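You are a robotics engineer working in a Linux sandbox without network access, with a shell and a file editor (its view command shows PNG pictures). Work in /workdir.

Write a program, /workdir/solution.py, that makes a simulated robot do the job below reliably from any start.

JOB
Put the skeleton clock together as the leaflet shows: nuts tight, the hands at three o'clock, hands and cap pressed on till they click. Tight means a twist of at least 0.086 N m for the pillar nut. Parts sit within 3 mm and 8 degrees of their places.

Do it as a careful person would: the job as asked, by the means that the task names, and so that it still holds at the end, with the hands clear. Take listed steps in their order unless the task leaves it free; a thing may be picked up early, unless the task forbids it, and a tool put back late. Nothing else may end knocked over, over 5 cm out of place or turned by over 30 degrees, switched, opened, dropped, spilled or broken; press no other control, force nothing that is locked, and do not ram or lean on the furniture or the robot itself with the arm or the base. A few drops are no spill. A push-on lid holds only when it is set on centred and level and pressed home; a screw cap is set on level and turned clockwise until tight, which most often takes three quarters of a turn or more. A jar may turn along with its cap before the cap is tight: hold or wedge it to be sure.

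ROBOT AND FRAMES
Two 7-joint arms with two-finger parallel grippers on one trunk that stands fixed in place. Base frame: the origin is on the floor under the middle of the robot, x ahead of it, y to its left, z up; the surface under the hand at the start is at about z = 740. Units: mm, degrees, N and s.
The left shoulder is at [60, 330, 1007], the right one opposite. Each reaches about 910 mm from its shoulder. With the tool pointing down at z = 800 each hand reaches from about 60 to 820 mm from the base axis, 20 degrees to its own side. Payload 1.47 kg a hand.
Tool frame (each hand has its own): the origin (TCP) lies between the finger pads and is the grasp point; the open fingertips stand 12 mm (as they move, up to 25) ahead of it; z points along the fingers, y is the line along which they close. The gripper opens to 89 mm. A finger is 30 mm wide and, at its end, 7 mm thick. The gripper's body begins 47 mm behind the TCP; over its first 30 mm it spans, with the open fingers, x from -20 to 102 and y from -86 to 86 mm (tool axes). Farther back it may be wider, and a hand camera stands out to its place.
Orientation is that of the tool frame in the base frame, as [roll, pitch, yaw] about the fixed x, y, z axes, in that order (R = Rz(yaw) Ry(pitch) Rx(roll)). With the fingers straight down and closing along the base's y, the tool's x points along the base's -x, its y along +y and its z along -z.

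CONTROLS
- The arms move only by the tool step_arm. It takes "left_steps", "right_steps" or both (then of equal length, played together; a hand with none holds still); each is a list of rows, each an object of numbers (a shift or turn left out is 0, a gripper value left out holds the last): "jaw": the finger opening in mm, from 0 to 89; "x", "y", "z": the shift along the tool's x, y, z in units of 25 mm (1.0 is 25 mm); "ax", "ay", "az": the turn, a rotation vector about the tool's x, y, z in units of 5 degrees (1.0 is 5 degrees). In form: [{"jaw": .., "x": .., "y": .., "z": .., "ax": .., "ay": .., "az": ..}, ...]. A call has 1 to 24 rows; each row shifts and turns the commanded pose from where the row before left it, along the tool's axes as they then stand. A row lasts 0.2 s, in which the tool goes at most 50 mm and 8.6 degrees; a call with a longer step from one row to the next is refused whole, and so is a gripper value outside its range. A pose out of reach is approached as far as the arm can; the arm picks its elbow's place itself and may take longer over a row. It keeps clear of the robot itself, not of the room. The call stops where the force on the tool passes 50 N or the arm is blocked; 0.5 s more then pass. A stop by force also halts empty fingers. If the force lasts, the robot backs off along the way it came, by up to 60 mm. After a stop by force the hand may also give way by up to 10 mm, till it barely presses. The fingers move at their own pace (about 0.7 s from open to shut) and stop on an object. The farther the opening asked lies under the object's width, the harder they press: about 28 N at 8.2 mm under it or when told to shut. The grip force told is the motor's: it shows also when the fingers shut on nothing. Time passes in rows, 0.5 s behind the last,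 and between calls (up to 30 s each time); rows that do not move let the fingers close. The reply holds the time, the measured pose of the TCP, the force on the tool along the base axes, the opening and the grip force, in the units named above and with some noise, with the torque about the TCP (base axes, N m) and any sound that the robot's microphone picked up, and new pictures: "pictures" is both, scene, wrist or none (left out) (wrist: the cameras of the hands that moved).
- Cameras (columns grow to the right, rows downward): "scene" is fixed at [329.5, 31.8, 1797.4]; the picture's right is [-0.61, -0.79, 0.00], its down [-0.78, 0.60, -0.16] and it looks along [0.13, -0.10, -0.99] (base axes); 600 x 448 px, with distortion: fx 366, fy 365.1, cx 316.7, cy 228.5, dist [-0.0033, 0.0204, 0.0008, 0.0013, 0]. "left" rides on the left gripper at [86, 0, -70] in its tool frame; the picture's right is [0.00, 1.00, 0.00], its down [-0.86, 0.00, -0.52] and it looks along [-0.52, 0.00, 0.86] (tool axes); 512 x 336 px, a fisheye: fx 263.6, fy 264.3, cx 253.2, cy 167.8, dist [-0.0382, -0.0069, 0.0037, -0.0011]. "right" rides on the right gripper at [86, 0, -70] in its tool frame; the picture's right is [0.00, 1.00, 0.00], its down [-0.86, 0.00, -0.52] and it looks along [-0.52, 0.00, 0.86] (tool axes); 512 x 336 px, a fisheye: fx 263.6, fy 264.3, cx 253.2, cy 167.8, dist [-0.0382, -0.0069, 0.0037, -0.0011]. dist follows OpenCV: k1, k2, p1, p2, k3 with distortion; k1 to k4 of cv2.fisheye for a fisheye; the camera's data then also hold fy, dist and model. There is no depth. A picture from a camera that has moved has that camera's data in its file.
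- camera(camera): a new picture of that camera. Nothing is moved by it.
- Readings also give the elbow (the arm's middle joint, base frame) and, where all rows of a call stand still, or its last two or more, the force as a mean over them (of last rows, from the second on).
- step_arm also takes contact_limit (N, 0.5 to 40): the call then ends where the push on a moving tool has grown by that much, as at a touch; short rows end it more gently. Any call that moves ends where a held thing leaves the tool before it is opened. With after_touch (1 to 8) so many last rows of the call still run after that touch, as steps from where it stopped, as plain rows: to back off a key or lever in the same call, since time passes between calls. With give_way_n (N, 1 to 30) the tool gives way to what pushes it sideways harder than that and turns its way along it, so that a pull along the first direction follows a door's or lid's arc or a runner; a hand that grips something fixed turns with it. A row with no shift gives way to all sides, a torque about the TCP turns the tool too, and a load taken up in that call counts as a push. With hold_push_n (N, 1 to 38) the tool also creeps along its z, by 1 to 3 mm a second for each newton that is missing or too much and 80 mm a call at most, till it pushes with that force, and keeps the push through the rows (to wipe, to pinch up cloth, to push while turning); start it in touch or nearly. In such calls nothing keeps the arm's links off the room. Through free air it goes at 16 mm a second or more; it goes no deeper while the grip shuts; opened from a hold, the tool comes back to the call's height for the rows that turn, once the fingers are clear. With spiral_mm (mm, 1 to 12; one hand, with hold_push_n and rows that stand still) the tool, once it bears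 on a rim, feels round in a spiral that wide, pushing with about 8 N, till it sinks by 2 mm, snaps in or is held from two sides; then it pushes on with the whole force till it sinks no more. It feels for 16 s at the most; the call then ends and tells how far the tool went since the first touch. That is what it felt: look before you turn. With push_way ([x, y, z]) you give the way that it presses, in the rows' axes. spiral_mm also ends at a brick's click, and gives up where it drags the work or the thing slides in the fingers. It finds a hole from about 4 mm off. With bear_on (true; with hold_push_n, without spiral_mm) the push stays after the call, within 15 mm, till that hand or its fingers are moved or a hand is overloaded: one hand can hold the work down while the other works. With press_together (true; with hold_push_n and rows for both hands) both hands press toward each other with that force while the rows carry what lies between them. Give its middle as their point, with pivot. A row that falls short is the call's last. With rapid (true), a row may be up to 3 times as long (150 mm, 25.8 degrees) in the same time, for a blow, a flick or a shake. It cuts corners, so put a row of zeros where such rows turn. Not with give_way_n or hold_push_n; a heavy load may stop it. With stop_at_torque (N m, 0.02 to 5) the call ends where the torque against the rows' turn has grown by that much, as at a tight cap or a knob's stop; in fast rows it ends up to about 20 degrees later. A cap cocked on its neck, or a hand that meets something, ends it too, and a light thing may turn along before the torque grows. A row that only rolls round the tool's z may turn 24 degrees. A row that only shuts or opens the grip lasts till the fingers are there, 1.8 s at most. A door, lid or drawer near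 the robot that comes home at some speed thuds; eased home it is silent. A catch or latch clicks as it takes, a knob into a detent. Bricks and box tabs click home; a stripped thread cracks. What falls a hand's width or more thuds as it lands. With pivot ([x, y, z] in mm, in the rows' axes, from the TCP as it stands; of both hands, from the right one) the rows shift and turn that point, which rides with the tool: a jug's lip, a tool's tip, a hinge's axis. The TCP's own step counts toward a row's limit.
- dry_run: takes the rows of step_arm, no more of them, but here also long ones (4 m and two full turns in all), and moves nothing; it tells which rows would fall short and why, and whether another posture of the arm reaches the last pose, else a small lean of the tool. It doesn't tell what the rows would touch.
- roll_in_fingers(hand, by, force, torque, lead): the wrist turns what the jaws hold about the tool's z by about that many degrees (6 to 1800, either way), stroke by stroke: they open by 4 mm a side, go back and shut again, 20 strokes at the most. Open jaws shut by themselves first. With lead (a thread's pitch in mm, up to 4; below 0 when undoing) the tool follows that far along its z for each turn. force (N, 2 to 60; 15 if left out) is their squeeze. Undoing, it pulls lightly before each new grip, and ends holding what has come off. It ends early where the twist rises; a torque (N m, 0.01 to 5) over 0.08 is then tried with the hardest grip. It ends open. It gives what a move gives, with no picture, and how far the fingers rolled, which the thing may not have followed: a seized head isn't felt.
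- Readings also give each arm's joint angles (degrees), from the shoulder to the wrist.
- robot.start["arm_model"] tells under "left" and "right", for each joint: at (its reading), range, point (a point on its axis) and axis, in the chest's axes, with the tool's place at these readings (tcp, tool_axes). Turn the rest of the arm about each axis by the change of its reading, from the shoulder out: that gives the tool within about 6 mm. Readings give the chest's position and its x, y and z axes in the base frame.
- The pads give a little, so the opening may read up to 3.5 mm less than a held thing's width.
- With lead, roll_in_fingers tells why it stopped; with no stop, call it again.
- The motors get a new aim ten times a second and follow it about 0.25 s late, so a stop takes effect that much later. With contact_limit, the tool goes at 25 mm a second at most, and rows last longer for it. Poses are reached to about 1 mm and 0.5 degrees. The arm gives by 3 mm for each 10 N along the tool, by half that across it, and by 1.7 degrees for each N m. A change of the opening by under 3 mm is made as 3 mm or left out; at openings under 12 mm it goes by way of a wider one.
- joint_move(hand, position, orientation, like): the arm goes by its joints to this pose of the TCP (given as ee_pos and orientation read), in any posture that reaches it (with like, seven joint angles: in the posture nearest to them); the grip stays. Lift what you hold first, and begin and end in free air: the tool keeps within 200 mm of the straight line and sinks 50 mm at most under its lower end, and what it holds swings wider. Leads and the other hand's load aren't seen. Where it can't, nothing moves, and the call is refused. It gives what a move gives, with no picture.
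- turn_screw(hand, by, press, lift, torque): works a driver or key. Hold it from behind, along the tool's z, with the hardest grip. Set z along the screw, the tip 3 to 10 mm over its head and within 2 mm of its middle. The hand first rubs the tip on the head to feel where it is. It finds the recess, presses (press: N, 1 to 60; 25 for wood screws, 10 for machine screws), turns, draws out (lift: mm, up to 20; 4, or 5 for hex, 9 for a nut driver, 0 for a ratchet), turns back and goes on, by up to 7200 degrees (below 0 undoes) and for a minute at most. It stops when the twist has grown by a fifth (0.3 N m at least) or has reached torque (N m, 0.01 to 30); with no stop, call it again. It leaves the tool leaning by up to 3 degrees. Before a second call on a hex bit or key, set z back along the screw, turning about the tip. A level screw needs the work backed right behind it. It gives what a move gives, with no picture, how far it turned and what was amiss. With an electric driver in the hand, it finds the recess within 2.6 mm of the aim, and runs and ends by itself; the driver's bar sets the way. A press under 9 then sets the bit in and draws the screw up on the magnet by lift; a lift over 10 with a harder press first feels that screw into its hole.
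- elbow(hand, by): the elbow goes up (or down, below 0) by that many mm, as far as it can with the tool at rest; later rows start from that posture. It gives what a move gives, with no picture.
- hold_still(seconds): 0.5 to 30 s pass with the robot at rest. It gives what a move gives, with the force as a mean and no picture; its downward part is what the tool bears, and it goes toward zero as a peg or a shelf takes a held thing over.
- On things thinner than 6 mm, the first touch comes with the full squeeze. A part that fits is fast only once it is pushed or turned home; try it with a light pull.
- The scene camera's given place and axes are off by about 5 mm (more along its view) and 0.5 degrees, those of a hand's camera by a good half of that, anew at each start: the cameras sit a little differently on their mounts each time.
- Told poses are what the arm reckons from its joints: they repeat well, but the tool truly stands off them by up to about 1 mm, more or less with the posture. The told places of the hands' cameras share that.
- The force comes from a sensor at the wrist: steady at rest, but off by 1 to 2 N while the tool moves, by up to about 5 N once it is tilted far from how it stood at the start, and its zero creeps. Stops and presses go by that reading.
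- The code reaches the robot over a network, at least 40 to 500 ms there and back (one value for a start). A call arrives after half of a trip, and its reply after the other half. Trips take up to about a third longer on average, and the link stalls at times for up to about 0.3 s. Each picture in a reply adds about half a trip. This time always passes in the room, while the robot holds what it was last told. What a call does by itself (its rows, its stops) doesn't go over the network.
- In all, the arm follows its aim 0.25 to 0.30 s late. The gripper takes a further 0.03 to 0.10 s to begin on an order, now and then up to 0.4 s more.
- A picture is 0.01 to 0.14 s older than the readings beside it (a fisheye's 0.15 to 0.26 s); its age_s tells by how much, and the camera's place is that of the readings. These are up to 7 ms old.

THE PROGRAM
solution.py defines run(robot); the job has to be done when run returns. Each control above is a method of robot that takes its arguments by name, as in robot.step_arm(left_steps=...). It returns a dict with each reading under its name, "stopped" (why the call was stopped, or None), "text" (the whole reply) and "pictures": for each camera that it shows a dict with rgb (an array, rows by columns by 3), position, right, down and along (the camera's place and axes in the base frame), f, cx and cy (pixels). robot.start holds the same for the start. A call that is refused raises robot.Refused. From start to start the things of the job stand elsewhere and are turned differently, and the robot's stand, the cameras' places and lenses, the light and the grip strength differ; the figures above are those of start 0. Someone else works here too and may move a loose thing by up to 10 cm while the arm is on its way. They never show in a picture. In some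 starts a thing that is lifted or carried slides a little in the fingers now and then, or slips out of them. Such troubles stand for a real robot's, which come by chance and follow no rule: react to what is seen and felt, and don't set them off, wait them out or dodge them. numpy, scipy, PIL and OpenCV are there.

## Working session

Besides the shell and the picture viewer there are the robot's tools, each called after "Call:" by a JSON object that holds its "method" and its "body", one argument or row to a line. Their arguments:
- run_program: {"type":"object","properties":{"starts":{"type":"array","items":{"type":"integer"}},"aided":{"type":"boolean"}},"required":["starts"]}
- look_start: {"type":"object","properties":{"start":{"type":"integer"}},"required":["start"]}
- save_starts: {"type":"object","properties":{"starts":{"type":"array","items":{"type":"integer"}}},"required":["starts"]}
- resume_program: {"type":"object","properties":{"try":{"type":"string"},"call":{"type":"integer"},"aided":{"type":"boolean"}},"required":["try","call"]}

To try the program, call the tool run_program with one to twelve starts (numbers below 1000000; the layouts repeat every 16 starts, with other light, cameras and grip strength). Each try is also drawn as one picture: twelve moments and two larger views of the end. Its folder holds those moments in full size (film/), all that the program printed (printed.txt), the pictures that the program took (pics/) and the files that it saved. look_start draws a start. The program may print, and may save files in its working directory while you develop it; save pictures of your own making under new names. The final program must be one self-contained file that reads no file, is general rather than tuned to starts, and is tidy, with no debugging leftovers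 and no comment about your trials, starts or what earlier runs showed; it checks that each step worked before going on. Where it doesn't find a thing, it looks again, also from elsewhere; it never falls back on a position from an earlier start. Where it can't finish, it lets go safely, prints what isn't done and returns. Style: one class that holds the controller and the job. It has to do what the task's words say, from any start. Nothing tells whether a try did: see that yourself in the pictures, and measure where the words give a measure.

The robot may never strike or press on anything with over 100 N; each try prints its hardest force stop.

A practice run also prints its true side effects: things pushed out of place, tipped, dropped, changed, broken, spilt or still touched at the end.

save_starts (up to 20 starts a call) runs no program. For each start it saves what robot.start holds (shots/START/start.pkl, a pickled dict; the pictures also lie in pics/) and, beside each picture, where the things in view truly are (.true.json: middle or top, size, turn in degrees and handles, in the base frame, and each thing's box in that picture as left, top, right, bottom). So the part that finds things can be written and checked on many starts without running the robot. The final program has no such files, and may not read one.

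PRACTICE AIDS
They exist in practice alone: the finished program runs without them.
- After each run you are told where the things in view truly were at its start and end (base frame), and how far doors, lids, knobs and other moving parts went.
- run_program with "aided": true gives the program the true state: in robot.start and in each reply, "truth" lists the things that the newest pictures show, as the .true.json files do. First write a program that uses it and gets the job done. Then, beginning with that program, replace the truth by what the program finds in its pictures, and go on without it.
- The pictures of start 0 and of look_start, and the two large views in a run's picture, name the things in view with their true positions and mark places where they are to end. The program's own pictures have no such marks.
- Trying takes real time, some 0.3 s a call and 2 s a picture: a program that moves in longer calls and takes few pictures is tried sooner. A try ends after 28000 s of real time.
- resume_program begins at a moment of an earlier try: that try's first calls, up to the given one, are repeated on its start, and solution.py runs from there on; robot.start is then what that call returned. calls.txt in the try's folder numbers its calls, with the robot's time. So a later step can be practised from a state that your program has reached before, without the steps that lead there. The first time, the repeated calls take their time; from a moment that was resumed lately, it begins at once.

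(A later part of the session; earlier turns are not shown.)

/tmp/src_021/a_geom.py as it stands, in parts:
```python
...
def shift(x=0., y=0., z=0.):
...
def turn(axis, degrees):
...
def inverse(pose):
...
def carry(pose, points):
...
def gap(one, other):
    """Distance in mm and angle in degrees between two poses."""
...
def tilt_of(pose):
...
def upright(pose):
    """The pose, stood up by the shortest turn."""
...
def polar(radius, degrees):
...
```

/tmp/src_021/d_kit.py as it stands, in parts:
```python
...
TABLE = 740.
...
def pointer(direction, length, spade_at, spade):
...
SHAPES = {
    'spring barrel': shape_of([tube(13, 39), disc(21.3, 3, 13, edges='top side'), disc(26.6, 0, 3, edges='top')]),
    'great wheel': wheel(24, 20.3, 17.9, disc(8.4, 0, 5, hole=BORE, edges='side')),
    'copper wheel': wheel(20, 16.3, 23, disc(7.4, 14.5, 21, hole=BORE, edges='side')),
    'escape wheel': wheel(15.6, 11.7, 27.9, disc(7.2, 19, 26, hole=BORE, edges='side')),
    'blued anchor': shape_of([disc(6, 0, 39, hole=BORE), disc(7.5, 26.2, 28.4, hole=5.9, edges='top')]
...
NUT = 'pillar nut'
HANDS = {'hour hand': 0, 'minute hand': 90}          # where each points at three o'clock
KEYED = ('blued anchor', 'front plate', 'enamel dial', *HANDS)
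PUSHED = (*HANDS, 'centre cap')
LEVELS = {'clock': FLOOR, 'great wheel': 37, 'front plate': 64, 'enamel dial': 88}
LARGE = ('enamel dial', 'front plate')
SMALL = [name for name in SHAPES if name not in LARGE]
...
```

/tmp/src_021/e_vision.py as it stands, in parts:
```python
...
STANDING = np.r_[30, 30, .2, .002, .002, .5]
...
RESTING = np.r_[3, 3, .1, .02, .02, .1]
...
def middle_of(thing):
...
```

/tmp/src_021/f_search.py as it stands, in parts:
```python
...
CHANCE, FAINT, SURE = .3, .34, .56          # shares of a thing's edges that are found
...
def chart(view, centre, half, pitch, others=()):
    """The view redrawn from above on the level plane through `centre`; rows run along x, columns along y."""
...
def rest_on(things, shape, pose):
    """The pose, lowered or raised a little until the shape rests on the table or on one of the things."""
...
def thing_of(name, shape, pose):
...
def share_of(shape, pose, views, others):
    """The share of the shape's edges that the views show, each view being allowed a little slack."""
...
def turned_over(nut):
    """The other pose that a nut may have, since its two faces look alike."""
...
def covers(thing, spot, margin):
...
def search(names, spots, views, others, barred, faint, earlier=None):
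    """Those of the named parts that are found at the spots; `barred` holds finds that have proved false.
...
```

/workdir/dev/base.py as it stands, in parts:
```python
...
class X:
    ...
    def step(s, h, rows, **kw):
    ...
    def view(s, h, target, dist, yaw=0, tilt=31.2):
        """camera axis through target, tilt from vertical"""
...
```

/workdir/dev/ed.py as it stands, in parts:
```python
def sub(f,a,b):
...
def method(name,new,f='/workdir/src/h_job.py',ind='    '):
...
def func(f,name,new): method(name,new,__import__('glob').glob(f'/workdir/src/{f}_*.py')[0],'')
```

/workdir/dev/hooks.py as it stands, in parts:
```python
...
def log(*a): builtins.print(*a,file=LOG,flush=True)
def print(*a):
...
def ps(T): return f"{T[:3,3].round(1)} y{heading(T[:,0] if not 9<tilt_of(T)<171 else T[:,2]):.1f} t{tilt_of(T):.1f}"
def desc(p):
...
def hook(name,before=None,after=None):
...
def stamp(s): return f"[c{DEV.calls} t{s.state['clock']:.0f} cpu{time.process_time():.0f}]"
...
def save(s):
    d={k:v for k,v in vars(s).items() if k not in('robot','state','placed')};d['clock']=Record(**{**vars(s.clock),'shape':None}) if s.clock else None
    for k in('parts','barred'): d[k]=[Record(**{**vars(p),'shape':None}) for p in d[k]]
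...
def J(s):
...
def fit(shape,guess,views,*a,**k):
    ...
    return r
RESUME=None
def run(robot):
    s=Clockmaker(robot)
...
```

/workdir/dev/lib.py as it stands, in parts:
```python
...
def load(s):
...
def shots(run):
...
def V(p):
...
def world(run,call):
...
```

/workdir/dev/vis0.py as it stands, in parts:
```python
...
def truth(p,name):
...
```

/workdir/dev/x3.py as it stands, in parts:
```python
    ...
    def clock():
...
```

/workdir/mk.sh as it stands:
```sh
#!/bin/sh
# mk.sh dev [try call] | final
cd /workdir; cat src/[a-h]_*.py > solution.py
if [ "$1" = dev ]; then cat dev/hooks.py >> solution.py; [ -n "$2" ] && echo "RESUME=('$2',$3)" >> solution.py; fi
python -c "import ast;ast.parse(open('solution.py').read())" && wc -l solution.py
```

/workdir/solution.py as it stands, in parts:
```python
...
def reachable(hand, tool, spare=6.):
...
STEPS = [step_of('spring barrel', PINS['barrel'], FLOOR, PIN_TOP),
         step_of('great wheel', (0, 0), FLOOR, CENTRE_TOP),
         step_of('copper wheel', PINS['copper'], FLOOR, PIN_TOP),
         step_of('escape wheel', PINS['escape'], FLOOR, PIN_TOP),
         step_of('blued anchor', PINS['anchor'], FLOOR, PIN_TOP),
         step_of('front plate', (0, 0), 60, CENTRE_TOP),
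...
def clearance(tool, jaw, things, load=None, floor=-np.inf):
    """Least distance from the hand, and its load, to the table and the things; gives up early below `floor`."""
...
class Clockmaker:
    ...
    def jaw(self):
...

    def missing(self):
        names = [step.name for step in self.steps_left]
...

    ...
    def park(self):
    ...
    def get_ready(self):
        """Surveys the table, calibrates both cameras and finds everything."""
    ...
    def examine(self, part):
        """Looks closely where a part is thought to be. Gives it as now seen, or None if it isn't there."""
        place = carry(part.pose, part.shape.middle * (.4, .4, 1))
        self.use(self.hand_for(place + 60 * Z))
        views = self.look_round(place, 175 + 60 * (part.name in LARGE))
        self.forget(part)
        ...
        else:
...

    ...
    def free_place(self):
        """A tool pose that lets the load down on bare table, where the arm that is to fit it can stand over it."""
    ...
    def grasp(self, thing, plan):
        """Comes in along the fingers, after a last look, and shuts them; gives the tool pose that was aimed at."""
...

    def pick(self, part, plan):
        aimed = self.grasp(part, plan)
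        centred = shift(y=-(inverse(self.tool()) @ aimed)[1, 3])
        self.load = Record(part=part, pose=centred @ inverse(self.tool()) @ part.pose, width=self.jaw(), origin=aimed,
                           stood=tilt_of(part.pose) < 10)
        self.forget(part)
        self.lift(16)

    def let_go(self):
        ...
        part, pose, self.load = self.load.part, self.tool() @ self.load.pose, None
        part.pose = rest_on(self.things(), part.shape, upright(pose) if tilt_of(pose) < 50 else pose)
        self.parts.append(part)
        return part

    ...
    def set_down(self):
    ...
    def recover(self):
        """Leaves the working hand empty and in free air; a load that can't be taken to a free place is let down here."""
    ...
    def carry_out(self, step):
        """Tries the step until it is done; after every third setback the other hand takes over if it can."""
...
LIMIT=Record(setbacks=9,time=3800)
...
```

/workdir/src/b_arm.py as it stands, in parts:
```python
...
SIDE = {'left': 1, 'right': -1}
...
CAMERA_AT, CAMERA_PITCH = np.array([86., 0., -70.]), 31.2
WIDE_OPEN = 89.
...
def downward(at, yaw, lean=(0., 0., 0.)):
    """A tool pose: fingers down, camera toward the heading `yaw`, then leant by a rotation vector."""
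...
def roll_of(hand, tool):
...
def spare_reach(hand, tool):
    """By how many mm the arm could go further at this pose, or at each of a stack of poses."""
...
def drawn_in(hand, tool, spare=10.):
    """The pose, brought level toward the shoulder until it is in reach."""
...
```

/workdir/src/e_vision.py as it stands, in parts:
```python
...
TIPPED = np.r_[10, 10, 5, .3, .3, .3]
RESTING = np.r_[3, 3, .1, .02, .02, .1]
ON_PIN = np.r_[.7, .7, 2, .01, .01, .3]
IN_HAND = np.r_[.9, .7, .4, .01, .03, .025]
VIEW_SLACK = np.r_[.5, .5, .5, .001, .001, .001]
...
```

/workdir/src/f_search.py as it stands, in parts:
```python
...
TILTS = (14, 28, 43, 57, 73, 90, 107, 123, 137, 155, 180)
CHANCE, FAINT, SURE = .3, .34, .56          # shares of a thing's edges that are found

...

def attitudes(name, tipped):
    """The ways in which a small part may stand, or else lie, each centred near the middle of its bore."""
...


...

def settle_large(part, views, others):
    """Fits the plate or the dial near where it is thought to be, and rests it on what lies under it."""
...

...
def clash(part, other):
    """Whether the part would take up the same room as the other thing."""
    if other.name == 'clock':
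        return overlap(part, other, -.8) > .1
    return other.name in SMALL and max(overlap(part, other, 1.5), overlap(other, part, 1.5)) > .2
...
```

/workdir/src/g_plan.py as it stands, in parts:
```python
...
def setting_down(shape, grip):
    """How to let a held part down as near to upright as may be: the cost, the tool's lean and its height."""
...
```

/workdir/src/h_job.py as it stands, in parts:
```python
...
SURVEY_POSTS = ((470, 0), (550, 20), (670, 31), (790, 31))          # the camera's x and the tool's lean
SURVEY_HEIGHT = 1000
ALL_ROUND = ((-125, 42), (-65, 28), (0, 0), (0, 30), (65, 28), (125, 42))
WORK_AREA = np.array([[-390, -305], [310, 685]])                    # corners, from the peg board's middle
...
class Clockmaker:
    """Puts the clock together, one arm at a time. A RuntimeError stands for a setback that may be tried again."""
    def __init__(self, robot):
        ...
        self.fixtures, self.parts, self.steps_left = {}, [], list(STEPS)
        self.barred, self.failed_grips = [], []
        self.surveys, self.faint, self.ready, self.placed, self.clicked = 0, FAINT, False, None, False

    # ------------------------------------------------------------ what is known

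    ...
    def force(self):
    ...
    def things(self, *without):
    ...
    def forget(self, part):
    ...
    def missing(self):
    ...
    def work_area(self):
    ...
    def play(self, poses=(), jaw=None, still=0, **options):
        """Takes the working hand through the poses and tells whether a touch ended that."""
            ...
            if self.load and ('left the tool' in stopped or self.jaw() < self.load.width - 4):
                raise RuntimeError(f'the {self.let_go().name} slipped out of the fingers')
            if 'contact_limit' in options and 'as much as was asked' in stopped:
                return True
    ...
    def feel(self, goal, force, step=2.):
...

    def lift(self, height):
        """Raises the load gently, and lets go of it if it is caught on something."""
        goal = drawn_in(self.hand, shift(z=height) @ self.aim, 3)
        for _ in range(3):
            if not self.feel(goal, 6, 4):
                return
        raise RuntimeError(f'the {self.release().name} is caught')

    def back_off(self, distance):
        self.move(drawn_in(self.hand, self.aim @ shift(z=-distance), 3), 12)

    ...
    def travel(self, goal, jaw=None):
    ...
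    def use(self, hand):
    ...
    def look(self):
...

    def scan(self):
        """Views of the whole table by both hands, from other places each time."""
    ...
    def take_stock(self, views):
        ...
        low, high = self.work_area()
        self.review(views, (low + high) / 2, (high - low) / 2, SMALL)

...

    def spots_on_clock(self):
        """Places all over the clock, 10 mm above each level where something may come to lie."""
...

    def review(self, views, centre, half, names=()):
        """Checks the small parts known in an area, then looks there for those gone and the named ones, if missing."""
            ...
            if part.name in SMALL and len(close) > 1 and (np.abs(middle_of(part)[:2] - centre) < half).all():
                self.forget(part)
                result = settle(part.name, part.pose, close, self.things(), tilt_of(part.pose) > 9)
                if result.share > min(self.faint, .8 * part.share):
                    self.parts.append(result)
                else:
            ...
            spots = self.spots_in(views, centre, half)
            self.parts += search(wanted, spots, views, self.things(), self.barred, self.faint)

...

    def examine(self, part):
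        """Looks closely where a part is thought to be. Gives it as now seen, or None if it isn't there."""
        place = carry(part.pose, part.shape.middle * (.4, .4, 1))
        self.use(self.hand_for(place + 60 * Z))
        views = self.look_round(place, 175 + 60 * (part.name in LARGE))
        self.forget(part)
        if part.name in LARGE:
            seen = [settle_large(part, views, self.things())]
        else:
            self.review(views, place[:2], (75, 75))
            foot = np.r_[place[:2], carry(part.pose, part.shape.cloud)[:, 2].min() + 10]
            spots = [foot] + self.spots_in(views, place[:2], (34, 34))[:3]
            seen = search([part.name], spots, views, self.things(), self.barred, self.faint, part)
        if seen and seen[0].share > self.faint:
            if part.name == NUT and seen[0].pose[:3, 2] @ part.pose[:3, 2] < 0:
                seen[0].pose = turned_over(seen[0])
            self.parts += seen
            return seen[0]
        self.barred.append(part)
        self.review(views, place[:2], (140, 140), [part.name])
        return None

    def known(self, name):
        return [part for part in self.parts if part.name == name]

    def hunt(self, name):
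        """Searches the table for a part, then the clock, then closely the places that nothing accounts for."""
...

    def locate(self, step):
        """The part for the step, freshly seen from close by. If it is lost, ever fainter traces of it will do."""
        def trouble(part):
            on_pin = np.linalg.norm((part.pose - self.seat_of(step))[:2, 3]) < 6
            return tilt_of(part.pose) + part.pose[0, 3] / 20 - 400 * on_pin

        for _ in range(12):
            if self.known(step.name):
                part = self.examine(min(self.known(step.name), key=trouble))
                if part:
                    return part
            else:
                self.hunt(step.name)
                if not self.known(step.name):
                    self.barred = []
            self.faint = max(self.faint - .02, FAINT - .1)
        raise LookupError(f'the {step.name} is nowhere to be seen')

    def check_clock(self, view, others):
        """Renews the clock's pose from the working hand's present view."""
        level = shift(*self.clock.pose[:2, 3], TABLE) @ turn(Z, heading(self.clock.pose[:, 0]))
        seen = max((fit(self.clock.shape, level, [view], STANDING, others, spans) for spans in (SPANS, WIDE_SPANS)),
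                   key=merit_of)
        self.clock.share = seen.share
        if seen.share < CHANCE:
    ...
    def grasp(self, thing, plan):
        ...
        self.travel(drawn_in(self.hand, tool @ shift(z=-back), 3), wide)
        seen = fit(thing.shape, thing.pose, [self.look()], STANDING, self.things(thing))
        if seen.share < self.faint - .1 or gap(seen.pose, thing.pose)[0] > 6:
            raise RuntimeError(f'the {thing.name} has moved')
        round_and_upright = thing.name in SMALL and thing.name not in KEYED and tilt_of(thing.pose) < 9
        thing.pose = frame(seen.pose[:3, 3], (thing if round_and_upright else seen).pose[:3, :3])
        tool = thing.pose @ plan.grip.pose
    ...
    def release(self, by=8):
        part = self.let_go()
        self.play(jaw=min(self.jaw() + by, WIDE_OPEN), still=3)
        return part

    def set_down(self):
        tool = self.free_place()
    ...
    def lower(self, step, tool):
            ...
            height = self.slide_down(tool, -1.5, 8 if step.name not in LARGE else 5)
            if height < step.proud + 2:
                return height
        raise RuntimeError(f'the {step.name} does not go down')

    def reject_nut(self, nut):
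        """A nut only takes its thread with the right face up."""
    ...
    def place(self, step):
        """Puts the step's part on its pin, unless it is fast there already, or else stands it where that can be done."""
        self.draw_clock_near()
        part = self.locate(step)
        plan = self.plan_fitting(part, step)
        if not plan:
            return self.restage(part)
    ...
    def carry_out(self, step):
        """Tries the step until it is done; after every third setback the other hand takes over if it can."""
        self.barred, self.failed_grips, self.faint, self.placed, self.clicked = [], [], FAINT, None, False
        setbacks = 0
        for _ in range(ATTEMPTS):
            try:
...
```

```bash
cd /workdir; cp -r src /tmp/src_022; cat > /tmp/e3.py <<'EOF'
import sys; sys.path.insert(0,'dev')
from ed import *
sub('f',"CHANCE, FAINT, SURE = .3, .34, .56          # shares of a thing's edges that are found",
"TRACE, CHANCE, FAINT, PLAIN, SURE = .24, .3, .34, .42, .56          # shares of a thing's edges that are found")
sub('f',"def attitudes(",'''def changed_spots(before, after, centre, half):
    """Places on the level through `centre` where two views from one place differ, each with how much they do."""
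    old, new = (chart(view, centre, half, 2) for view in (before, after))
    image, box = new.image - cv2.blur(new.image - old.image, (35, 35)), np.ones((3, 3))
    excess = np.maximum(image - cv2.dilate(old.image, box), cv2.erode(old.image, box) - image).clip(0)
    seen = cv2.erode((old.seen & new.seen).astype(np.uint8), np.ones((7, 7)))
    amount = cv2.GaussianBlur(np.linalg.norm(excess, axis=2) * seen, (0, 0), 3)
    peaks = (amount == cv2.dilate(amount, np.ones((21, 21)))) & (amount > max(.01, .15 * amount.max()))
    return list(zip(new.grid[peaks], amount[peaks]))


def attitudes(''')
sub('f',"def settle_large(",'''def either_face(pointer, views, others):
    """A hand of the clock that lies flat, face up or else face down on its hub and its tip, whichever shows better."""
    shape, blade = pointer.shape, np.r_[polar(1, HANDS[pointer.name]), 0]
    over = shift(z=8.6) @ turn(blade, 180)
    face_up = upright(pointer.pose if tilt_of(pointer.pose) < 90 else pointer.pose @ over)
    face_down = face_up @ turn(np.cross(Z, blade), math.degrees(7.1 / (shape.length.max() - 6.7))) @ over
    fits = [fit(shape, rest_on(others, shape, pose), views, RESTING, others) for pose in (face_up, face_down)]
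    share, pose = max(((share_of(shape, each.pose, views, others), each.pose) for each in fits), key=lambda pair: pair[0])
    return pointer.pose if tilt_of(pose) < 90 and tilt_of(pointer.pose) < 90 else pose


def settle_large(''')
sub('f','''    if other.name == 'clock':
        return overlap''','''    if other.name == 'leaflet':
        _, aside, ahead = carry(inverse(other.pose), middle_of(part))
        return abs(aside) < 235 and ahead < 4
    if other.name == 'clock':
        return overlap''')
sub('e',"RESTING = np.r_[3, 3, .1, .02, .02, .1]\n","RESTING = np.r_[3, 3, .1, .02, .02, .1]\nLEANING = np.r_[2, 2, .2, .002, .002, .01]\n")
sub('h',"SURVEY_HEIGHT = 1000\n","SURVEY_HEIGHT, LOOKOUT = 1000, np.array([550, 0, 1180])\n")
sub('h',"        self.barred, self.failed_grips = [], []\n        self.surveys","        self.barred, self.failed_grips, self.outlook = [], [], None\n        self.surveys")
sub('h','''                raise RuntimeError(f'the {self.let_go().name} slipped out of the fingers')
''','''                part = self.let_go()
                if part.name in SMALL:
                    self.forget(part)
                raise RuntimeError(f'the {part.name} slipped out of the fingers')
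''')
method('lift','''
    def lift(self, height):
        """Raises the load gently, stepping away from what it rubs on, and lets go of it if it stays caught."""
        top = self.aim[2, 3] + height
        for _ in range(5):
            if not self.feel(drawn_in(self.hand, shift(z=top - self.aim[2, 3]) @ self.aim, 3), 6, 4):
                return
            self.play([shift(*np.clip(.5 * self.force()[:2], -2, 2)) @ self.aim], still=1)
        raise RuntimeError(f'the {self.release().name} is caught')
''')
sub('h','''    def scan(self):''','''    def look_out(self):
        """A view of the whole table from high up, always from the same place, with the parts known by then."""
        camera = downward(LOOKOUT + (self.work_area()[:, 1].mean() + 30 * SIDE[self.hand]) * Y, 0)
        self.travel(camera @ turn(Y, CAMERA_PITCH) @ shift(*-CAMERA_AT), WIDE_OPEN)
        self.play(still=1)
        return Record(hand=self.hand, view=self.look(), parts=[Record(**vars(part)) for part in self.parts])

    def scan(self):''')
method('spots_on_clock','''
    def levels(self):
        """The heights over the table at which something may come to lie on the clock."""
        return [level for name, level in LEVELS.items() if all(step.name != name for step in self.steps_left)]

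    def spots_on_clock(self):
        return [carry(self.clock.pose, (x, y, level + 10)) for level in self.levels()
                for x, y in itertools.product(range(-72, 73, 36), repeat=2) if math.hypot(x, y) < 90]
''')
sub('h',"    def review(self, views, centre, half, names=()):","    def review(self, views, centre, half, faint, names=()):")
sub('h',"self.review(views, (low + high) / 2, (high - low) / 2, SMALL)","self.review(views, (low + high) / 2, (high - low) / 2, self.faint, SMALL)")
sub('h',"self.parts += search(wanted, spots, views, self.things(), self.barred, self.faint)","self.parts += search(wanted, spots, views, self.things(), self.barred, faint)")
method('examine','''
    def examine(self, part):
        """Looks closely where a part is thought to be. Gives it as now seen, or None if it isn't there."""
        place, faint = carry(part.pose, part.shape.middle * (.4, .4, 1)), min(self.faint, max(part.share - .06, TRACE))
        self.use(self.hand_for(place + 60 * Z))
        views = self.look_round(place, 175 + 60 * (part.name in LARGE))
        self.forget(part)
        if part.name in LARGE:
            seen = [settle_large(part, views, self.things())]
        else:
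            self.review(views, place[:2], (75, 75), PLAIN)
            foot = np.r_[place[:2], carry(part.pose, part.shape.cloud)[:, 2].min() + 10]
            spots = [foot] + self.spots_in(views, place[:2], (34, 34))[:3]
            seen = search([part.name], spots, views, self.things(), [], faint, part)
        if not seen or seen[0].share < faint:
            self.barred.append(part)
            self.review(views, place[:2], (140, 140), PLAIN, [part.name])
            return None
        if part.name == NUT and seen[0].pose[:3, 2] @ part.pose[:3, 2] < 0:
            seen[0].pose = turned_over(seen[0])
        if part.name in HANDS and not 9 < tilt_of(seen[0].pose) < 160:
            seen[0].pose = either_face(seen[0], views, self.things())
        self.parts += seen
        return seen[0]
''')
sub('h','''    def hunt(self, name):''','''    def trace(self, name):
        """Looks for a lost part where the table has changed during the step, last where known parts explain that."""
        self.use(self.outlook.hand)
        now, (low, high), changes = self.look_out(), self.work_area(), []
        for spot, amount in changed_spots(self.outlook.view, now.view, np.r_[(low + high) / 2, TABLE + 10], (high - low) / 2):
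            explained = any(covers(part, spot, 14) for part in self.outlook.parts + now.parts)
            changes.append((amount * (.3 if explained else 1), PLAIN if explained else TRACE, spot))
        for _, faint, spot in sorted(changes, key=lambda change: -change[0])[:3]:
            ray, aside = now.view.pose[:3, 3] - spot, np.linalg.norm(spot[:2] - self.clock.pose[:2, 3])
            spots = [spot + ray * level / ray[2] for level in [0] * (aside > 80) + self.levels() * (aside < 115)]
            self.use(self.hand_for(spot + 60 * Z))
            found = search([name], spots, self.look_round(np.mean(spots, 0)), self.things(), [], faint)
            self.parts += found
            if found:
                return

    def hunt(self, name):''')
method('locate','''
    def locate(self, step):
        """The part for the step, freshly seen from close by. If it is lost, ever fainter signs of it will do."""
        def trouble(part):
            on_pin = np.linalg.norm((part.pose - self.seat_of(step))[:2, 3]) < 6
            on_clock = np.linalg.norm((part.pose - self.clock.pose)[:2, 3]) < 90
            return tilt_of(part.pose) + part.pose[0, 3] / 20 - 400 * on_pin - 200 * on_clock

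        traced = step.name in LARGE
        for _ in range(12):
            if step.name in self.missing() and not traced:
                traced = True
                self.trace(step.name)
            if self.known(step.name):
                part = self.examine(min(self.known(step.name), key=trouble))
                if part:
                    return part
            else:
                self.hunt(step.name)
                if not self.known(step.name):
                    self.barred = []
                self.faint = max(self.faint - .03, TRACE)
        raise LookupError(f'the {step.name} is nowhere to be seen')
''')
sub('h','''        seen = fit(thing.shape, thing.pose, [self.look()], STANDING, self.things(thing))
        if seen.share < self.faint - .1 or gap(seen.pose, thing.pose)[0] > 6:
            raise RuntimeError(f'the {thing.name} has moved')
        round_and_upright = thing.name in SMALL and thing.name not in KEYED and tilt_of(thing.pose) < 9
''','''        stands = tilt_of(thing.pose) < 9
        seen = fit(thing.shape, thing.pose, [self.look()], STANDING if stands else LEANING, self.things(thing))
        if seen.share < TRACE or gap(seen.pose, thing.pose)[0] > 6:
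            raise RuntimeError(f'the {thing.name} has moved')
        round_and_upright = thing.name in SMALL and thing.name not in KEYED and stands
''')
sub('h','''        self.forget(part)
        self.lift(16)
''','''        self.forget(part)
        self.barred = []
        self.lift(16)
''')
sub('h','''                self.failed_grips = []
                raise RuntimeError(f'there is no way to grip''','''                self.failed_grips = []
                self.barred.append(part)
                self.forget(part)
                raise RuntimeError(f'there is no way to grip''')
sub('h','''            if height < step.proud + 2:
                return height
        raise''','''            if height < step.proud + 2:
                return height
        if height < 5 and step.name in SMALL and step.name not in PUSHED:
            return height
        raise''')
sub('h','''        self.barred, self.failed_grips, self.faint, self.placed, self.clicked = [], [], FAINT, None, False
        setbacks = 0
''','''        self.barred, self.failed_grips, self.faint, self.placed, self.clicked = [], [], FAINT, None, False
        self.outlook, setbacks = None, 0
''')
sub('h','''        self.draw_clock_near()
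        part = self.locate(step)
''','''        self.draw_clock_near()
        self.outlook = self.outlook or self.look_out()
        part = self.locate(step)
''')
EOF
python /tmp/e3.py
python - <<'EOF'
s=open('/workdir/dev/hooks.py').read()
s=s.replace("if k not in('robot','state','placed')}","if k not in('robot','state','placed','outlook')}")
s=s.replace("RESUME=None\n","""_cs=changed_spots
def changed_spots(*a):
    r=_cs(*a);log('  changes',f'c{a[0].call}/c{a[1].call}',[(p[:2].round().tolist(),round(float(m),3)) for p,m in sorted(r,key=lambda x:-x[1])[:6]]);return r
hook('trace',after=lambda s,r,n:log('  traced',[desc(p) for p in s.known(n)],stamp(s),[(t['centre'],t['tilt']) for t in DEV.truth.get(n,[])]))
hook('look_out',after=lambda s,r:log('    lookout',stamp(s),J(s)))
RESUME=None
""")
open('/workdir/dev/hooks.py','w').write(s)
EOF
./mk.sh dev; export OMP_NUM_THREADS=1; cat > /tmp/t5.py <<'EOF'
import sys,os; os.chdir('/workdir/dev'); sys.path.insert(0,'.')
from lib import *
exec(open('/workdir/src/h_job.py').read())
import re
for h,y in(('left',65),('right',5),('right',110),('left',20)):
    T=downward((550,y,1180),0)@turn(Y,CAMERA_PITCH)@shift(*-CAMERA_AT);print(h,T[:3,3],spare_reach(h,T),roll_of(h,T))
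v=V(shots('022_start38')[0]);v.tool=T;v.pose=T@inverse(V(shots('022_start38')[0]).tool)@v.pose
c=chart(v,np.array([578,35,750.]),(350,495),2);cv2.imwrite('/workdir/v/seen.png',c.seen*255)
for r in c.seen[::18]: print(''.join('#' if x else '.' for x in r[::8]))
C=[c for c in pickle.load(open('/tmp/cases.pkl','rb')) if c['name'] in HANDS and 'None' not in c['res']];bad=0
for c in C:
    name=c['name'];m=re.search(r'\[([^\]]*)\] y(\S+) t(\S+)',c['res'])
    if float(m[3])>9: continue
    w=world(c['run'],c['c0']);views=[V(p) for p in c['P']];others=[p for p in w.things if p.name!=name]
    p=thing_of(name,SHAPES[name],shift(*map(float,m[1].split()))@turn(Z,float(m[2])))
    q=either_face(p,views,others);p.pose=q;q2=either_face(p,views,others);bad+=abs(tilt_of(q)-c['t']['tilt'])>4 or abs(tilt_of(q2)-c['t']['tilt'])>4
print('bad',bad)
w=world('022_start38',728);s=Clockmaker.__new__(Clockmaker);vars(s).update({k:v for k,v in vars(w).items() if k!='things'});s.failed_grips=[]
c=[c for c in C if c['c']==772][0];w=world(c['run'],772);views=[V(p) for p in c['P']];s.parts=[p for p in w.parts];p=s.known('hour hand')[0];p.pose=either_face(p,views,s.things(p));print(ps(p.pose),p.pose[:3,0])
t=time.time();pl=s.plan_staging(p);print(pl.cost,time.time()-t,ps(p.pose@pl.grip.pose),setting_down(p.shape,pl.grip),'closing line in part',pl.grip.pose[:3,1],pl.grip.width)
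_,lean,h=setting_down(p.shape,pl.grip);Q=downward((0,0,h),0)@turn(Y,lean)@inverse(pl.grip.pose);print(ps(Q),'blade',Q[:3,0],carry(Q,p.shape.cloud)[:,2].min())
EOF
python /tmp/t5.py
```

```text
2000 solution.py
left [ 512.7    65.   1075.57] 159.74789296715238 39.21505086785089
right [ 512.7     5.   1075.57] 128.06611212528446 -45.890272172774075
right [ 512.7   110.   1075.57] 24.504730295376447 -53.570323022632806
left [ 512.7    20.   1075.57] 152.84893924312672 43.66901484589883
...............................................................
...............................................................
............................#####..............................
#####...............#####################...............#######
###########..........###################..........#############
#############........###################........###############
##############......#####################......################
#################...######################..###################
###############################################################
###############################################################
###############################################################
###############################################################
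###############################################################
###############################################################
###############################################################
###############################################################
###############################################################
###############################################################
#####################....................######################
###########........................................############
bad 1
[479.9  89.7 749.6] y80.3 t168.1 [-0.26 -0.94 -0.21]
26.324395066121703 0.3820223808288574 [483.6 102.1 768.6] y-105.6 t119.8 (17.560000000000002, -48, np.float64(47.93868327214595)) closing line in part [0. 1. 0.] 13.4
[-22.2   0.   41.6] y180.0 t60.0 blade [-0.5  -0.   -0.87] 0.0[ WARN:0@0.489] global loadsave.cpp:1063 imwrite_ Unsupported depth image for selected encoder is fallbacked to CV_8U.
```

```bash
cd /workdir; sed -i 's/np.array(\[550, 0, 1180\])/np.array([520, 0, 1220])/' src/h_job.py; export OMP_NUM_THREADS=1; sed -i 's/;bad+=abs(tilt_of(q)-c\[.t.\]\[.tilt.\])>4 or abs(tilt_of(q2)-c\[.t.\]\[.tilt.\])>4/;(abs(tilt_of(q)-c["t"]["tilt"])>4 or abs(tilt_of(q2)-c["t"]["tilt"])>4) and print(c["run"],c["c"],c["t"],ps(q),ps(q2))/' /tmp/t5.py; python /tmp/t5.py 2>&1 | grep start; cat dev/x4.py; python dev/slips.py 2>&1 | tail -25
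```

```text
022_start38 772 {'name': 'hour hand', 'centre': [474.0, 70.0, 742.0], 'size': [55.0, 13.0, 9.0], 'yaw': -105.0, 'tilt': 169, 'foot_top_z': [732.0, 751.0]} [480.   89.7 749.6] y80.5 t168.1 [479.3  90.5 740. ] y-104.7 t1.2
ORDER=[STEPS[13],STEPS[14],STEPS[12]]
STEPS=ORDER+[s for s in STEPS if not any(s is o for o in ORDER)]
def _stop(s,st,part,plan):
    if st.name=='hour hand': raise Abort()
hook('insert',before=_stop)
LIMIT.setbacks=4
015_start0 blued anchor sli z 910.8 from pick 1 to clock 42 dt 16 (err [ 1.  1. -0.] y-84.0 t0)
015_start2 escape wheel sli z 950.2 from pick 95 to clock 89 dt 15 (err [ 75. -11.  60.] y-157.0 t69)
015_start2 blued anchor sli z 829.2 from pick 76 to clock 346 dt 17 (err [ -7. -32.  10.] y93.0 t90)
015_start2 blued anchor sli z 796.1 from pick 38 to clock 307 dt 16 (err [-1. -3.  1.] y92.0 t90)
015_start2 blued anchor sli z 830.9 from pick 38 to clock 306 dt 17 (err [-27.  12.   0.] y-93.0 t90)
015_start2 blued anchor sli z 830.0 from pick 46 to clock 324 dt 18 (err [ 30. -24.   1.] y103.0 t90)
015_start5 pillar nut slipp z 909.5 from pick 97 to clock 95 dt 14 (err [ 47. -24.  11.] y157.0 t90)
015_start6 pillar nut slipp z 782.4 from pick 205 to clock 368 dt 17 (err [ 1.  1. -0.] y-51.0 t0)
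015_start9 copper wheel sli z 819.7 from pick 3 to clock 419 dt 14 (err [ 1.  1. -3.] y68.0 t1)
018_start6 hour hand slippe z 795.9 from pick 156 to clock 320 dt 21 (err [-4. 32.  0.] y162.0 t0)
019_start16 spring barrel sl z 948.5 from pick 1 to clock 362 dt 18 (err [ 15. -20.  -0.] y42.0 t0)
019_start18 centre cap slipp z 909.8 from pick 8 to clock 320 dt 24 (err [ -7. -72.  -8.] y-59.0 t180)
019_start21 centre cap slipp z 909.3 from pick 145 to clock 157 dt 21 (err [-55.  -5.  -1.] y172.0 t90)
019_start25 blued anchor sli z 786.2 from pick 12 to clock 259 dt 18 (err [-2.  1.  1.] y3.0 t90)
019_start25 front plate slip z 909.7 from pick 38 to clock 267 dt 14 (err [13. -4.  0.] y-94.0 t0)
019_start26 spring barrel sl z 921.6 from pick 407 to clock 36 dt 26 (err [-0.  1. -1.] y144.0 t0)
021_start4 spring barrel sl z 832.9 from pick 1 to clock 339 dt 9 (err [ 1. -1.  0.] y167.0 t0)
022_start19 spring barrel sl z 916.1 from pick 1 to clock 201 dt 16 (err [ 1. -1. -0.] y113.0 t0)
022_start19 front plate slip z 791.9 from pick 39 to clock 247 dt 11 (err [ 1. -0.  0.] y-91.0 t0)
022_start27 blued anchor sli z 950.6 from pick 192 to clock 21 dt 25 (err [22. 29. 28.] y-100.0 t90)
022_start29 spring barrel sl z 943.2 from pick 0 to clock 464 dt 18 (err [-0. -1. -0.] y-12.0 t0)
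022_start30 great wheel slip z 805.5 from pick 2 to clock 343 dt 18 (err [0. 1. 1.] y-27.0 t0)
022_start31 copper wheel sli z 829.6 from pick 46 to clock 322 dt 17 (err [ 2.  1. -0.] y-107.0 t56)
022_start38 pillar nut slipp z 864.4 from pick 1 to clock 130 dt 14 (err [-4. 10.  0.] y0.0 t0)
022_start38 hour hand slippe z 787.0 from pick 13 to clock 199 dt 14 (err [10.  5.  7.] y-76.0 t170)
```

```bash
cd /workdir; cat > /tmp/e4.py <<'EOF'
import sys; sys.path.insert(0,'dev')
from ed import *
func('f','either_face','''
def either_face(pointer, views, others):
    """The pose of a clock hand that lies flat: face up, or face down on its hub and its tip, whichever shows better."""
    shape, blade, face_up = pointer.shape, np.r_[polar(1, HANDS[pointer.name]), 0], tilt_of(pointer.pose) < 90
    slope = turn(np.cross(Z, blade), math.degrees(7.1 / (shape.length.max() - 6.7)))
    over = shift(z=4.3) @ slope @ turn(blade, 180) @ shift(z=-4.3)
    other = fit(shape, rest_on(others, shape, pointer.pose @ (over if face_up else inverse(over))), views, RESTING, others)
    return max((pointer.pose, other.pose), key=lambda pose: share_of(shape, pose, views, others))
''')
method('trace','''
    def trace(self, name):
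        """Looks for a lost part where the table has changed during the step, and last where such a part stood before."""
        self.use(self.outlook.hand)
        before, now, (low, high) = self.outlook, self.look_out(), self.work_area()
        leads = [(0, FAINT, np.r_[middle_of(part)[:2], TABLE + 10]) for part in before.parts if part.name == name
                 and not any(covers(other, middle_of(part), 9) for other in now.parts)]
        for spot, amount in changed_spots(before.view, now.view, np.r_[(low + high) / 2, TABLE + 10], (high - low) / 2):
            explained = any(covers(part, spot, 14) for part in before.parts + now.parts)
            leads.append((.3 * amount, FAINT, spot) if explained else (amount, TRACE, spot))
        for _, faint, spot in sorted(leads, key=lambda lead: -lead[0])[:4]:
            ray, aside = now.view.pose[:3, 3] - spot, np.linalg.norm(spot[:2] - self.clock.pose[:2, 3])
            spots = [spot + ray * level / ray[2] for level in [0] * (aside > 80) + self.levels() * int(aside < 115)]
            self.use(self.hand_for(spot + 60 * Z))
            found = search([name], spots, self.look_round(np.mean(spots, 0)), self.things(), self.barred, faint)
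            self.parts += found
            if found:
                return
''')
sub('h',"[0] * (aside > 80)","[0] * int(aside > 80)")
sub('h','''                if not self.known(step.name):
                    self.barred = []
''','''                if not self.known(step.name):
                    self.barred, traced = [], step.name in LARGE
''')
sub('h','''        place, faint = carry(part.pose, part.shape.middle * (.4, .4, 1)), min(self.faint, max(part.share - .06, TRACE))
''','''        place = carry(part.pose, part.shape.middle * (.4, .4, 1))
        faint = FAINT if part.name in LARGE else np.clip(part.share - .06, TRACE, self.faint)
''')
sub('h','''        part.pose = rest_on(self.things(), part.shape, upright(pose) if tilt_of(pose) < 50 else pose)
''','''        part.pose, part.share = rest_on(self.things(), part.shape, upright(pose) if tilt_of(pose) < 50 else pose), CHANCE
''')
sub('h','''                self.barred.append(part)
                self.forget(part)
                raise''','''                self.doubt(part)
                raise''')
sub('h','''    def missing(self):''','''    def doubt(self, part):
        """Takes a find for false, so that the search goes on elsewhere."""
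        self.forget(part)
        self.barred.append(part)

    def missing(self):''')
sub('h','''                    setbacks = 0
                    self.use(''','''                    setbacks = 0
                    for part in self.known(step.name):
                        if part.share < PLAIN and part.share != CHANCE and not self.placed:
                            self.doubt(part)
                    self.use(''')
sub('h','''            self.barred.append(part)
            self.review(views, place[:2], (140''','''            self.doubt(part)
            self.review(views, place[:2], (140''')
EOF
python /tmp/e4.py
cat > /tmp/e5.py <<'EOF'
import sys; sys.path.insert(0,'dev')
from ed import *
# a cleaner place for doubting: after grips that came to nothing
sub('h','''                    for part in self.known(step.name):
                        if part.share < PLAIN and part.share != CHANCE and not self.placed:
                            self.doubt(part)
''','')
sub('h','''        aimed = self.grasp(part, plan)
''','''        try:
            aimed = self.grasp(part, plan)
        except RuntimeError:
            if part.share < PLAIN and len(self.failed_grips) % 2 == 0:
                self.doubt(part)
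            raise
''')
sub('h',"    def pick(self, part, plan):\n",'''    def pick(self, part, plan):
        """Takes the part up. One that shows only faintly is doubted after every second grip that comes to nothing."""
''')
EOF
python /tmp/e5.py; export OMP_NUM_THREADS=1;  python /tmp/t5.py 2>&1 | grep start
cat > dev/x7.py <<'EOF'
# stress: drop parts on the table (and some over the clock) in odd attitudes; stop each step once the part could be fitted
import random
DEV.rng=None
def _setup(s):
    y=[t for t in s.state['truth'] if t['name']=='clock back'][0]['centre']
    DEV.rng=random.Random(int(y[0]*7+y[1]))
    DEV.todo=TODO[DEV.rng.randrange(len(TODO))] if not PICK else PICK(y)
class Stood(Exception): pass
def drop(s,st,where):
    part=s.locate(st);plan=s.plan_staging(part)
    s.pick(part,plan);R=DEV.rng
    at=s.clock.pose[:3,3]+np.r_[polar(R.uniform(25,65),R.uniform(0,360)),0] if where=='clock' else carry(s.free_place(),(0,0,0))
    for _ in range(50):
        T=downward((at[0],at[1],R.uniform(935,950) if where=='clock' else R.uniform(860,930)),R.uniform(-60,60),np.r_[polar(R.uniform(0,.2) if where=='clock' or st.name in LARGE else R.uniform(.5,1.05),R.uniform(0,360)),0])
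        if reachable(s.hand,T,20) and clearance(T,30,s.things(),s.load)>12: break
    else: s.set_down();log('  NO DROP');return
    s.travel(T);p=s.let_go();s.play(jaw=s.jaw()+14,still=4)
    if p.name in SMALL: s.forget(p)
    log('  DROP',p.name,where,ps(T))
_ins=Clockmaker.insert
def insert(s,st,part,plan):
    if DEV.fit: return _ins(s,st,part,plan)
    raise Stood()
Clockmaker.insert=insert
_place=Clockmaker.place
def place(s,st):
    if DEV.where:
        w,DEV.where=DEV.where,None
        s.draw_clock_near();s.outlook=s.look_out();drop(s,st,w)
    _place(s,st)
Clockmaker.place=place
def assemble(s):
    _setup(s);s.get_ready()
    for i,where,DEV.fit in DEV.todo:
        st=STEPS[i];DEV.where=where;DEV.base=open('log.txt').read().count('!! Setback');LIMIT.setbacks=DEV.base+5;LIMIT.time=s.state['clock']+700;t0=s.state['clock']
        try: s.carry_out(st);s.steps_left=[x for x in s.steps_left if x is not st];log('!! RESULT fitted',st.name,where,round(s.state['clock']-t0))
        except Stood: log('!! RESULT stood',st.name,where,round(s.state['clock']-t0),[(t['tilt']) for t in DEV.truth.get(st.name,[])])
        except (LookupError,Abort) as e:
            log('!! RESULT GAVE UP',st.name,where,e,stamp(s),DEV.truth.get(st.name));s.recover()
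    s.park()
Clockmaker.assemble=assemble
T_=lambda *I:[(i,'table',0) for i in I]
TODO=[]
def PICK(y):
    if abs(y[0]-667)<3: return T_(12,13,12,6,14,9,3,4,13)
    if abs(y[0]-622)<3: return T_(13,12,14,6,10,0,5,11,12)
    return [(0,None,1),(1,'clock',1),(2,None,1),(3,'clock',1),(4,'clock',1)]+T_(12,13)
EOF
./mk.sh dev; cat dev/x7.py >> solution.py; python -c "import ast;ast.parse(open('solution.py').read())"
```

```text
022_start38 772 {'name': 'hour hand', 'centre': [474.0, 70.0, 742.0], 'size': [55.0, 13.0, 9.0], 'yaw': -105.0, 'tilt': 169, 'foot_top_z': [732.0, 751.0]} [479.4  90.5 739.9] y-104.5 t0.0 [479.4  90.5 739.9] y-104.5 t0.0
2011 solution.py
```

```bash
cd /workdir; ls; ls runs | tail -15; wc -l src/*.py; cat mk.sh; cat dev/x7.py; cat /tmp/t5.py
```

```text
dev
mk.sh
pics
runs
shots
solution.py
src
start0
v
021_start10
021_start11
021_start3
021_start4
022_start19
022_start20
022_start24
022_start27
022_start28
022_start29
022_start30
022_start31
022_start32
022_start38
022_start42
   80 src/a_geom.py
  130 src/b_arm.py
  130 src/c_shapes.py
  112 src/d_kit.py
  141 src/e_vision.py
  326 src/f_search.py
  142 src/g_plan.py
  851 src/h_job.py
 1912 total
#!/bin/sh
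# mk.sh dev [try call] | final
cd /workdir; cat src/[a-h]_*.py > solution.py
if [ "$1" = dev ]; then cat dev/hooks.py >> solution.py; [ -n "$2" ] && echo "RESUME=('$2',$3)" >> solution.py; fi
python -c "import ast;ast.parse(open('solution.py').read())" && wc -l solution.py
# stress: drop parts on the table (and some over the clock) in odd attitudes; stop each step once the part could be fitted
import random
DEV.rng=None
def _setup(s):
    y=[t for t in s.state['truth'] if t['name']=='clock back'][0]['centre']
    DEV.rng=random.Random(int(y[0]*7+y[1]))
    DEV.todo=TODO[DEV.rng.randrange(len(TODO))] if not PICK else PICK(y)
class Stood(Exception): pass
def drop(s,st,where):
    part=s.locate(st);plan=s.plan_staging(part)
    s.pick(part,plan);R=DEV.rng
    at=s.clock.pose[:3,3]+np.r_[polar(R.uniform(25,65),R.uniform(0,360)),0] if where=='clock' else carry(s.free_place(),(0,0,0))
    for _ in range(50):
        T=downward((at[0],at[1],R.uniform(935,950) if where=='clock' else R.uniform(860,930)),R.uniform(-60,60),np.r_[polar(R.uniform(0,.2) if where=='clock' or st.name in LARGE else R.uniform(.5,1.05),R.uniform(0,360)),0])
        if reachable(s.hand,T,20) and clearance(T,30,s.things(),s.load)>12: break
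    else: s.set_down();log('  NO DROP');return
    s.travel(T);p=s.let_go();s.play(jaw=s.jaw()+14,still=4)
    if p.name in SMALL: s.forget(p)
    log('  DROP',p.name,where,ps(T))
_ins=Clockmaker.insert
def insert(s,st,part,plan):
    if DEV.fit: return _ins(s,st,part,plan)
    raise Stood()
Clockmaker.insert=insert
_place=Clockmaker.place
def place(s,st):
    if DEV.where:
        w,DEV.where=DEV.where,None
        s.draw_clock_near();s.outlook=s.look_out();drop(s,st,w)
    _place(s,st)
Clockmaker.place=place
def assemble(s):
    _setup(s);s.get_ready()
    for i,where,DEV.fit in DEV.todo:
        st=STEPS[i];DEV.where=where;DEV.base=open('log.txt').read().count('!! Setback');LIMIT.setbacks=DEV.base+5;LIMIT.time=s.state['clock']+700;t0=s.state['clock']
        try: s.carry_out(st);s.steps_left=[x for x in s.steps_left if x is not st];log('!! RESULT fitted',st.name,where,round(s.state['clock']-t0))
        except Stood: log('!! RESULT stood',st.name,where,round(s.state['clock']-t0),[(t['tilt']) for t in DEV.truth.get(st.name,[])])
        except (LookupError,Abort) as e:
            log('!! RESULT GAVE UP',st.name,where,e,stamp(s),DEV.truth.get(st.name));s.recover()
    s.park()
Clockmaker.assemble=assemble
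T_=lambda *I:[(i,'table',0) for i in I]
TODO=[]
def PICK(y):
    if abs(y[0]-667)<3: return T_(12,13,12,6,14,9,3,4,13)
    if abs(y[0]-622)<3: return T_(13,12,14,6,10,0,5,11,12)
    return [(0,None,1),(1,'clock',1),(2,None,1),(3,'clock',1),(4,'clock',1)]+T_(12,13)
import sys,os; os.chdir('/workdir/dev'); sys.path.insert(0,'.')
from lib import *
exec(open('/workdir/src/h_job.py').read())
import re
for h,y in(('left',65),('right',5),('right',110),('left',20)):
    T=downward((550,y,1180),0)@turn(Y,CAMERA_PITCH)@shift(*-CAMERA_AT);print(h,T[:3,3],spare_reach(h,T),roll_of(h,T))
v=V(shots('022_start38')[0]);v.tool=T;v.pose=T@inverse(V(shots('022_start38')[0]).tool)@v.pose
c=chart(v,np.array([578,35,750.]),(350,495),2);cv2.imwrite('/workdir/v/seen.png',c.seen*255)
for r in c.seen[::18]: print(''.join('#' if x else '.' for x in r[::8]))
C=[c for c in pickle.load(open('/tmp/cases.pkl','rb')) if c['name'] in HANDS and 'None' not in c['res']];bad=0
for c in C:
    name=c['name'];m=re.search(r'\[([^\]]*)\] y(\S+) t(\S+)',c['res'])
    if float(m[3])>9: continue
    w=world(c['run'],c['c0']);views=[V(p) for p in c['P']];others=[p for p in w.things if p.name!=name]
    p=thing_of(name,SHAPES[name],shift(*map(float,m[1].split()))@turn(Z,float(m[2])))
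    q=either_face(p,views,others);p.pose=q;q2=either_face(p,views,others);(abs(tilt_of(q)-c["t"]["tilt"])>4 or abs(tilt_of(q2)-c["t"]["tilt"])>4) and print(c["run"],c["c"],c["t"],ps(q),ps(q2))
print('bad',bad)
w=world('022_start38',728);s=Clockmaker.__new__(Clockmaker);vars(s).update({k:v for k,v in vars(w).items() if k!='things'});s.failed_grips=[]
c=[c for c in C if c['c']==772][0];w=world(c['run'],772);views=[V(p) for p in c['P']];s.parts=[p for p in w.parts];p=s.known('hour hand')[0];p.pose=either_face(p,views,s.things(p));print(ps(p.pose),p.pose[:3,0])
t=time.time();pl=s.plan_staging(p);print(pl.cost,time.time()-t,ps(p.pose@pl.grip.pose),setting_down(p.shape,pl.grip),'closing line in part',pl.grip.pose[:3,1],pl.grip.width)
_,lean,h=setting_down(p.shape,pl.grip);Q=downward((0,0,h),0)@turn(Y,lean)@inverse(pl.grip.pose);print(ps(Q),'blade',Q[:3,0],carry(Q,p.shape.cloud)[:,2].min())
```

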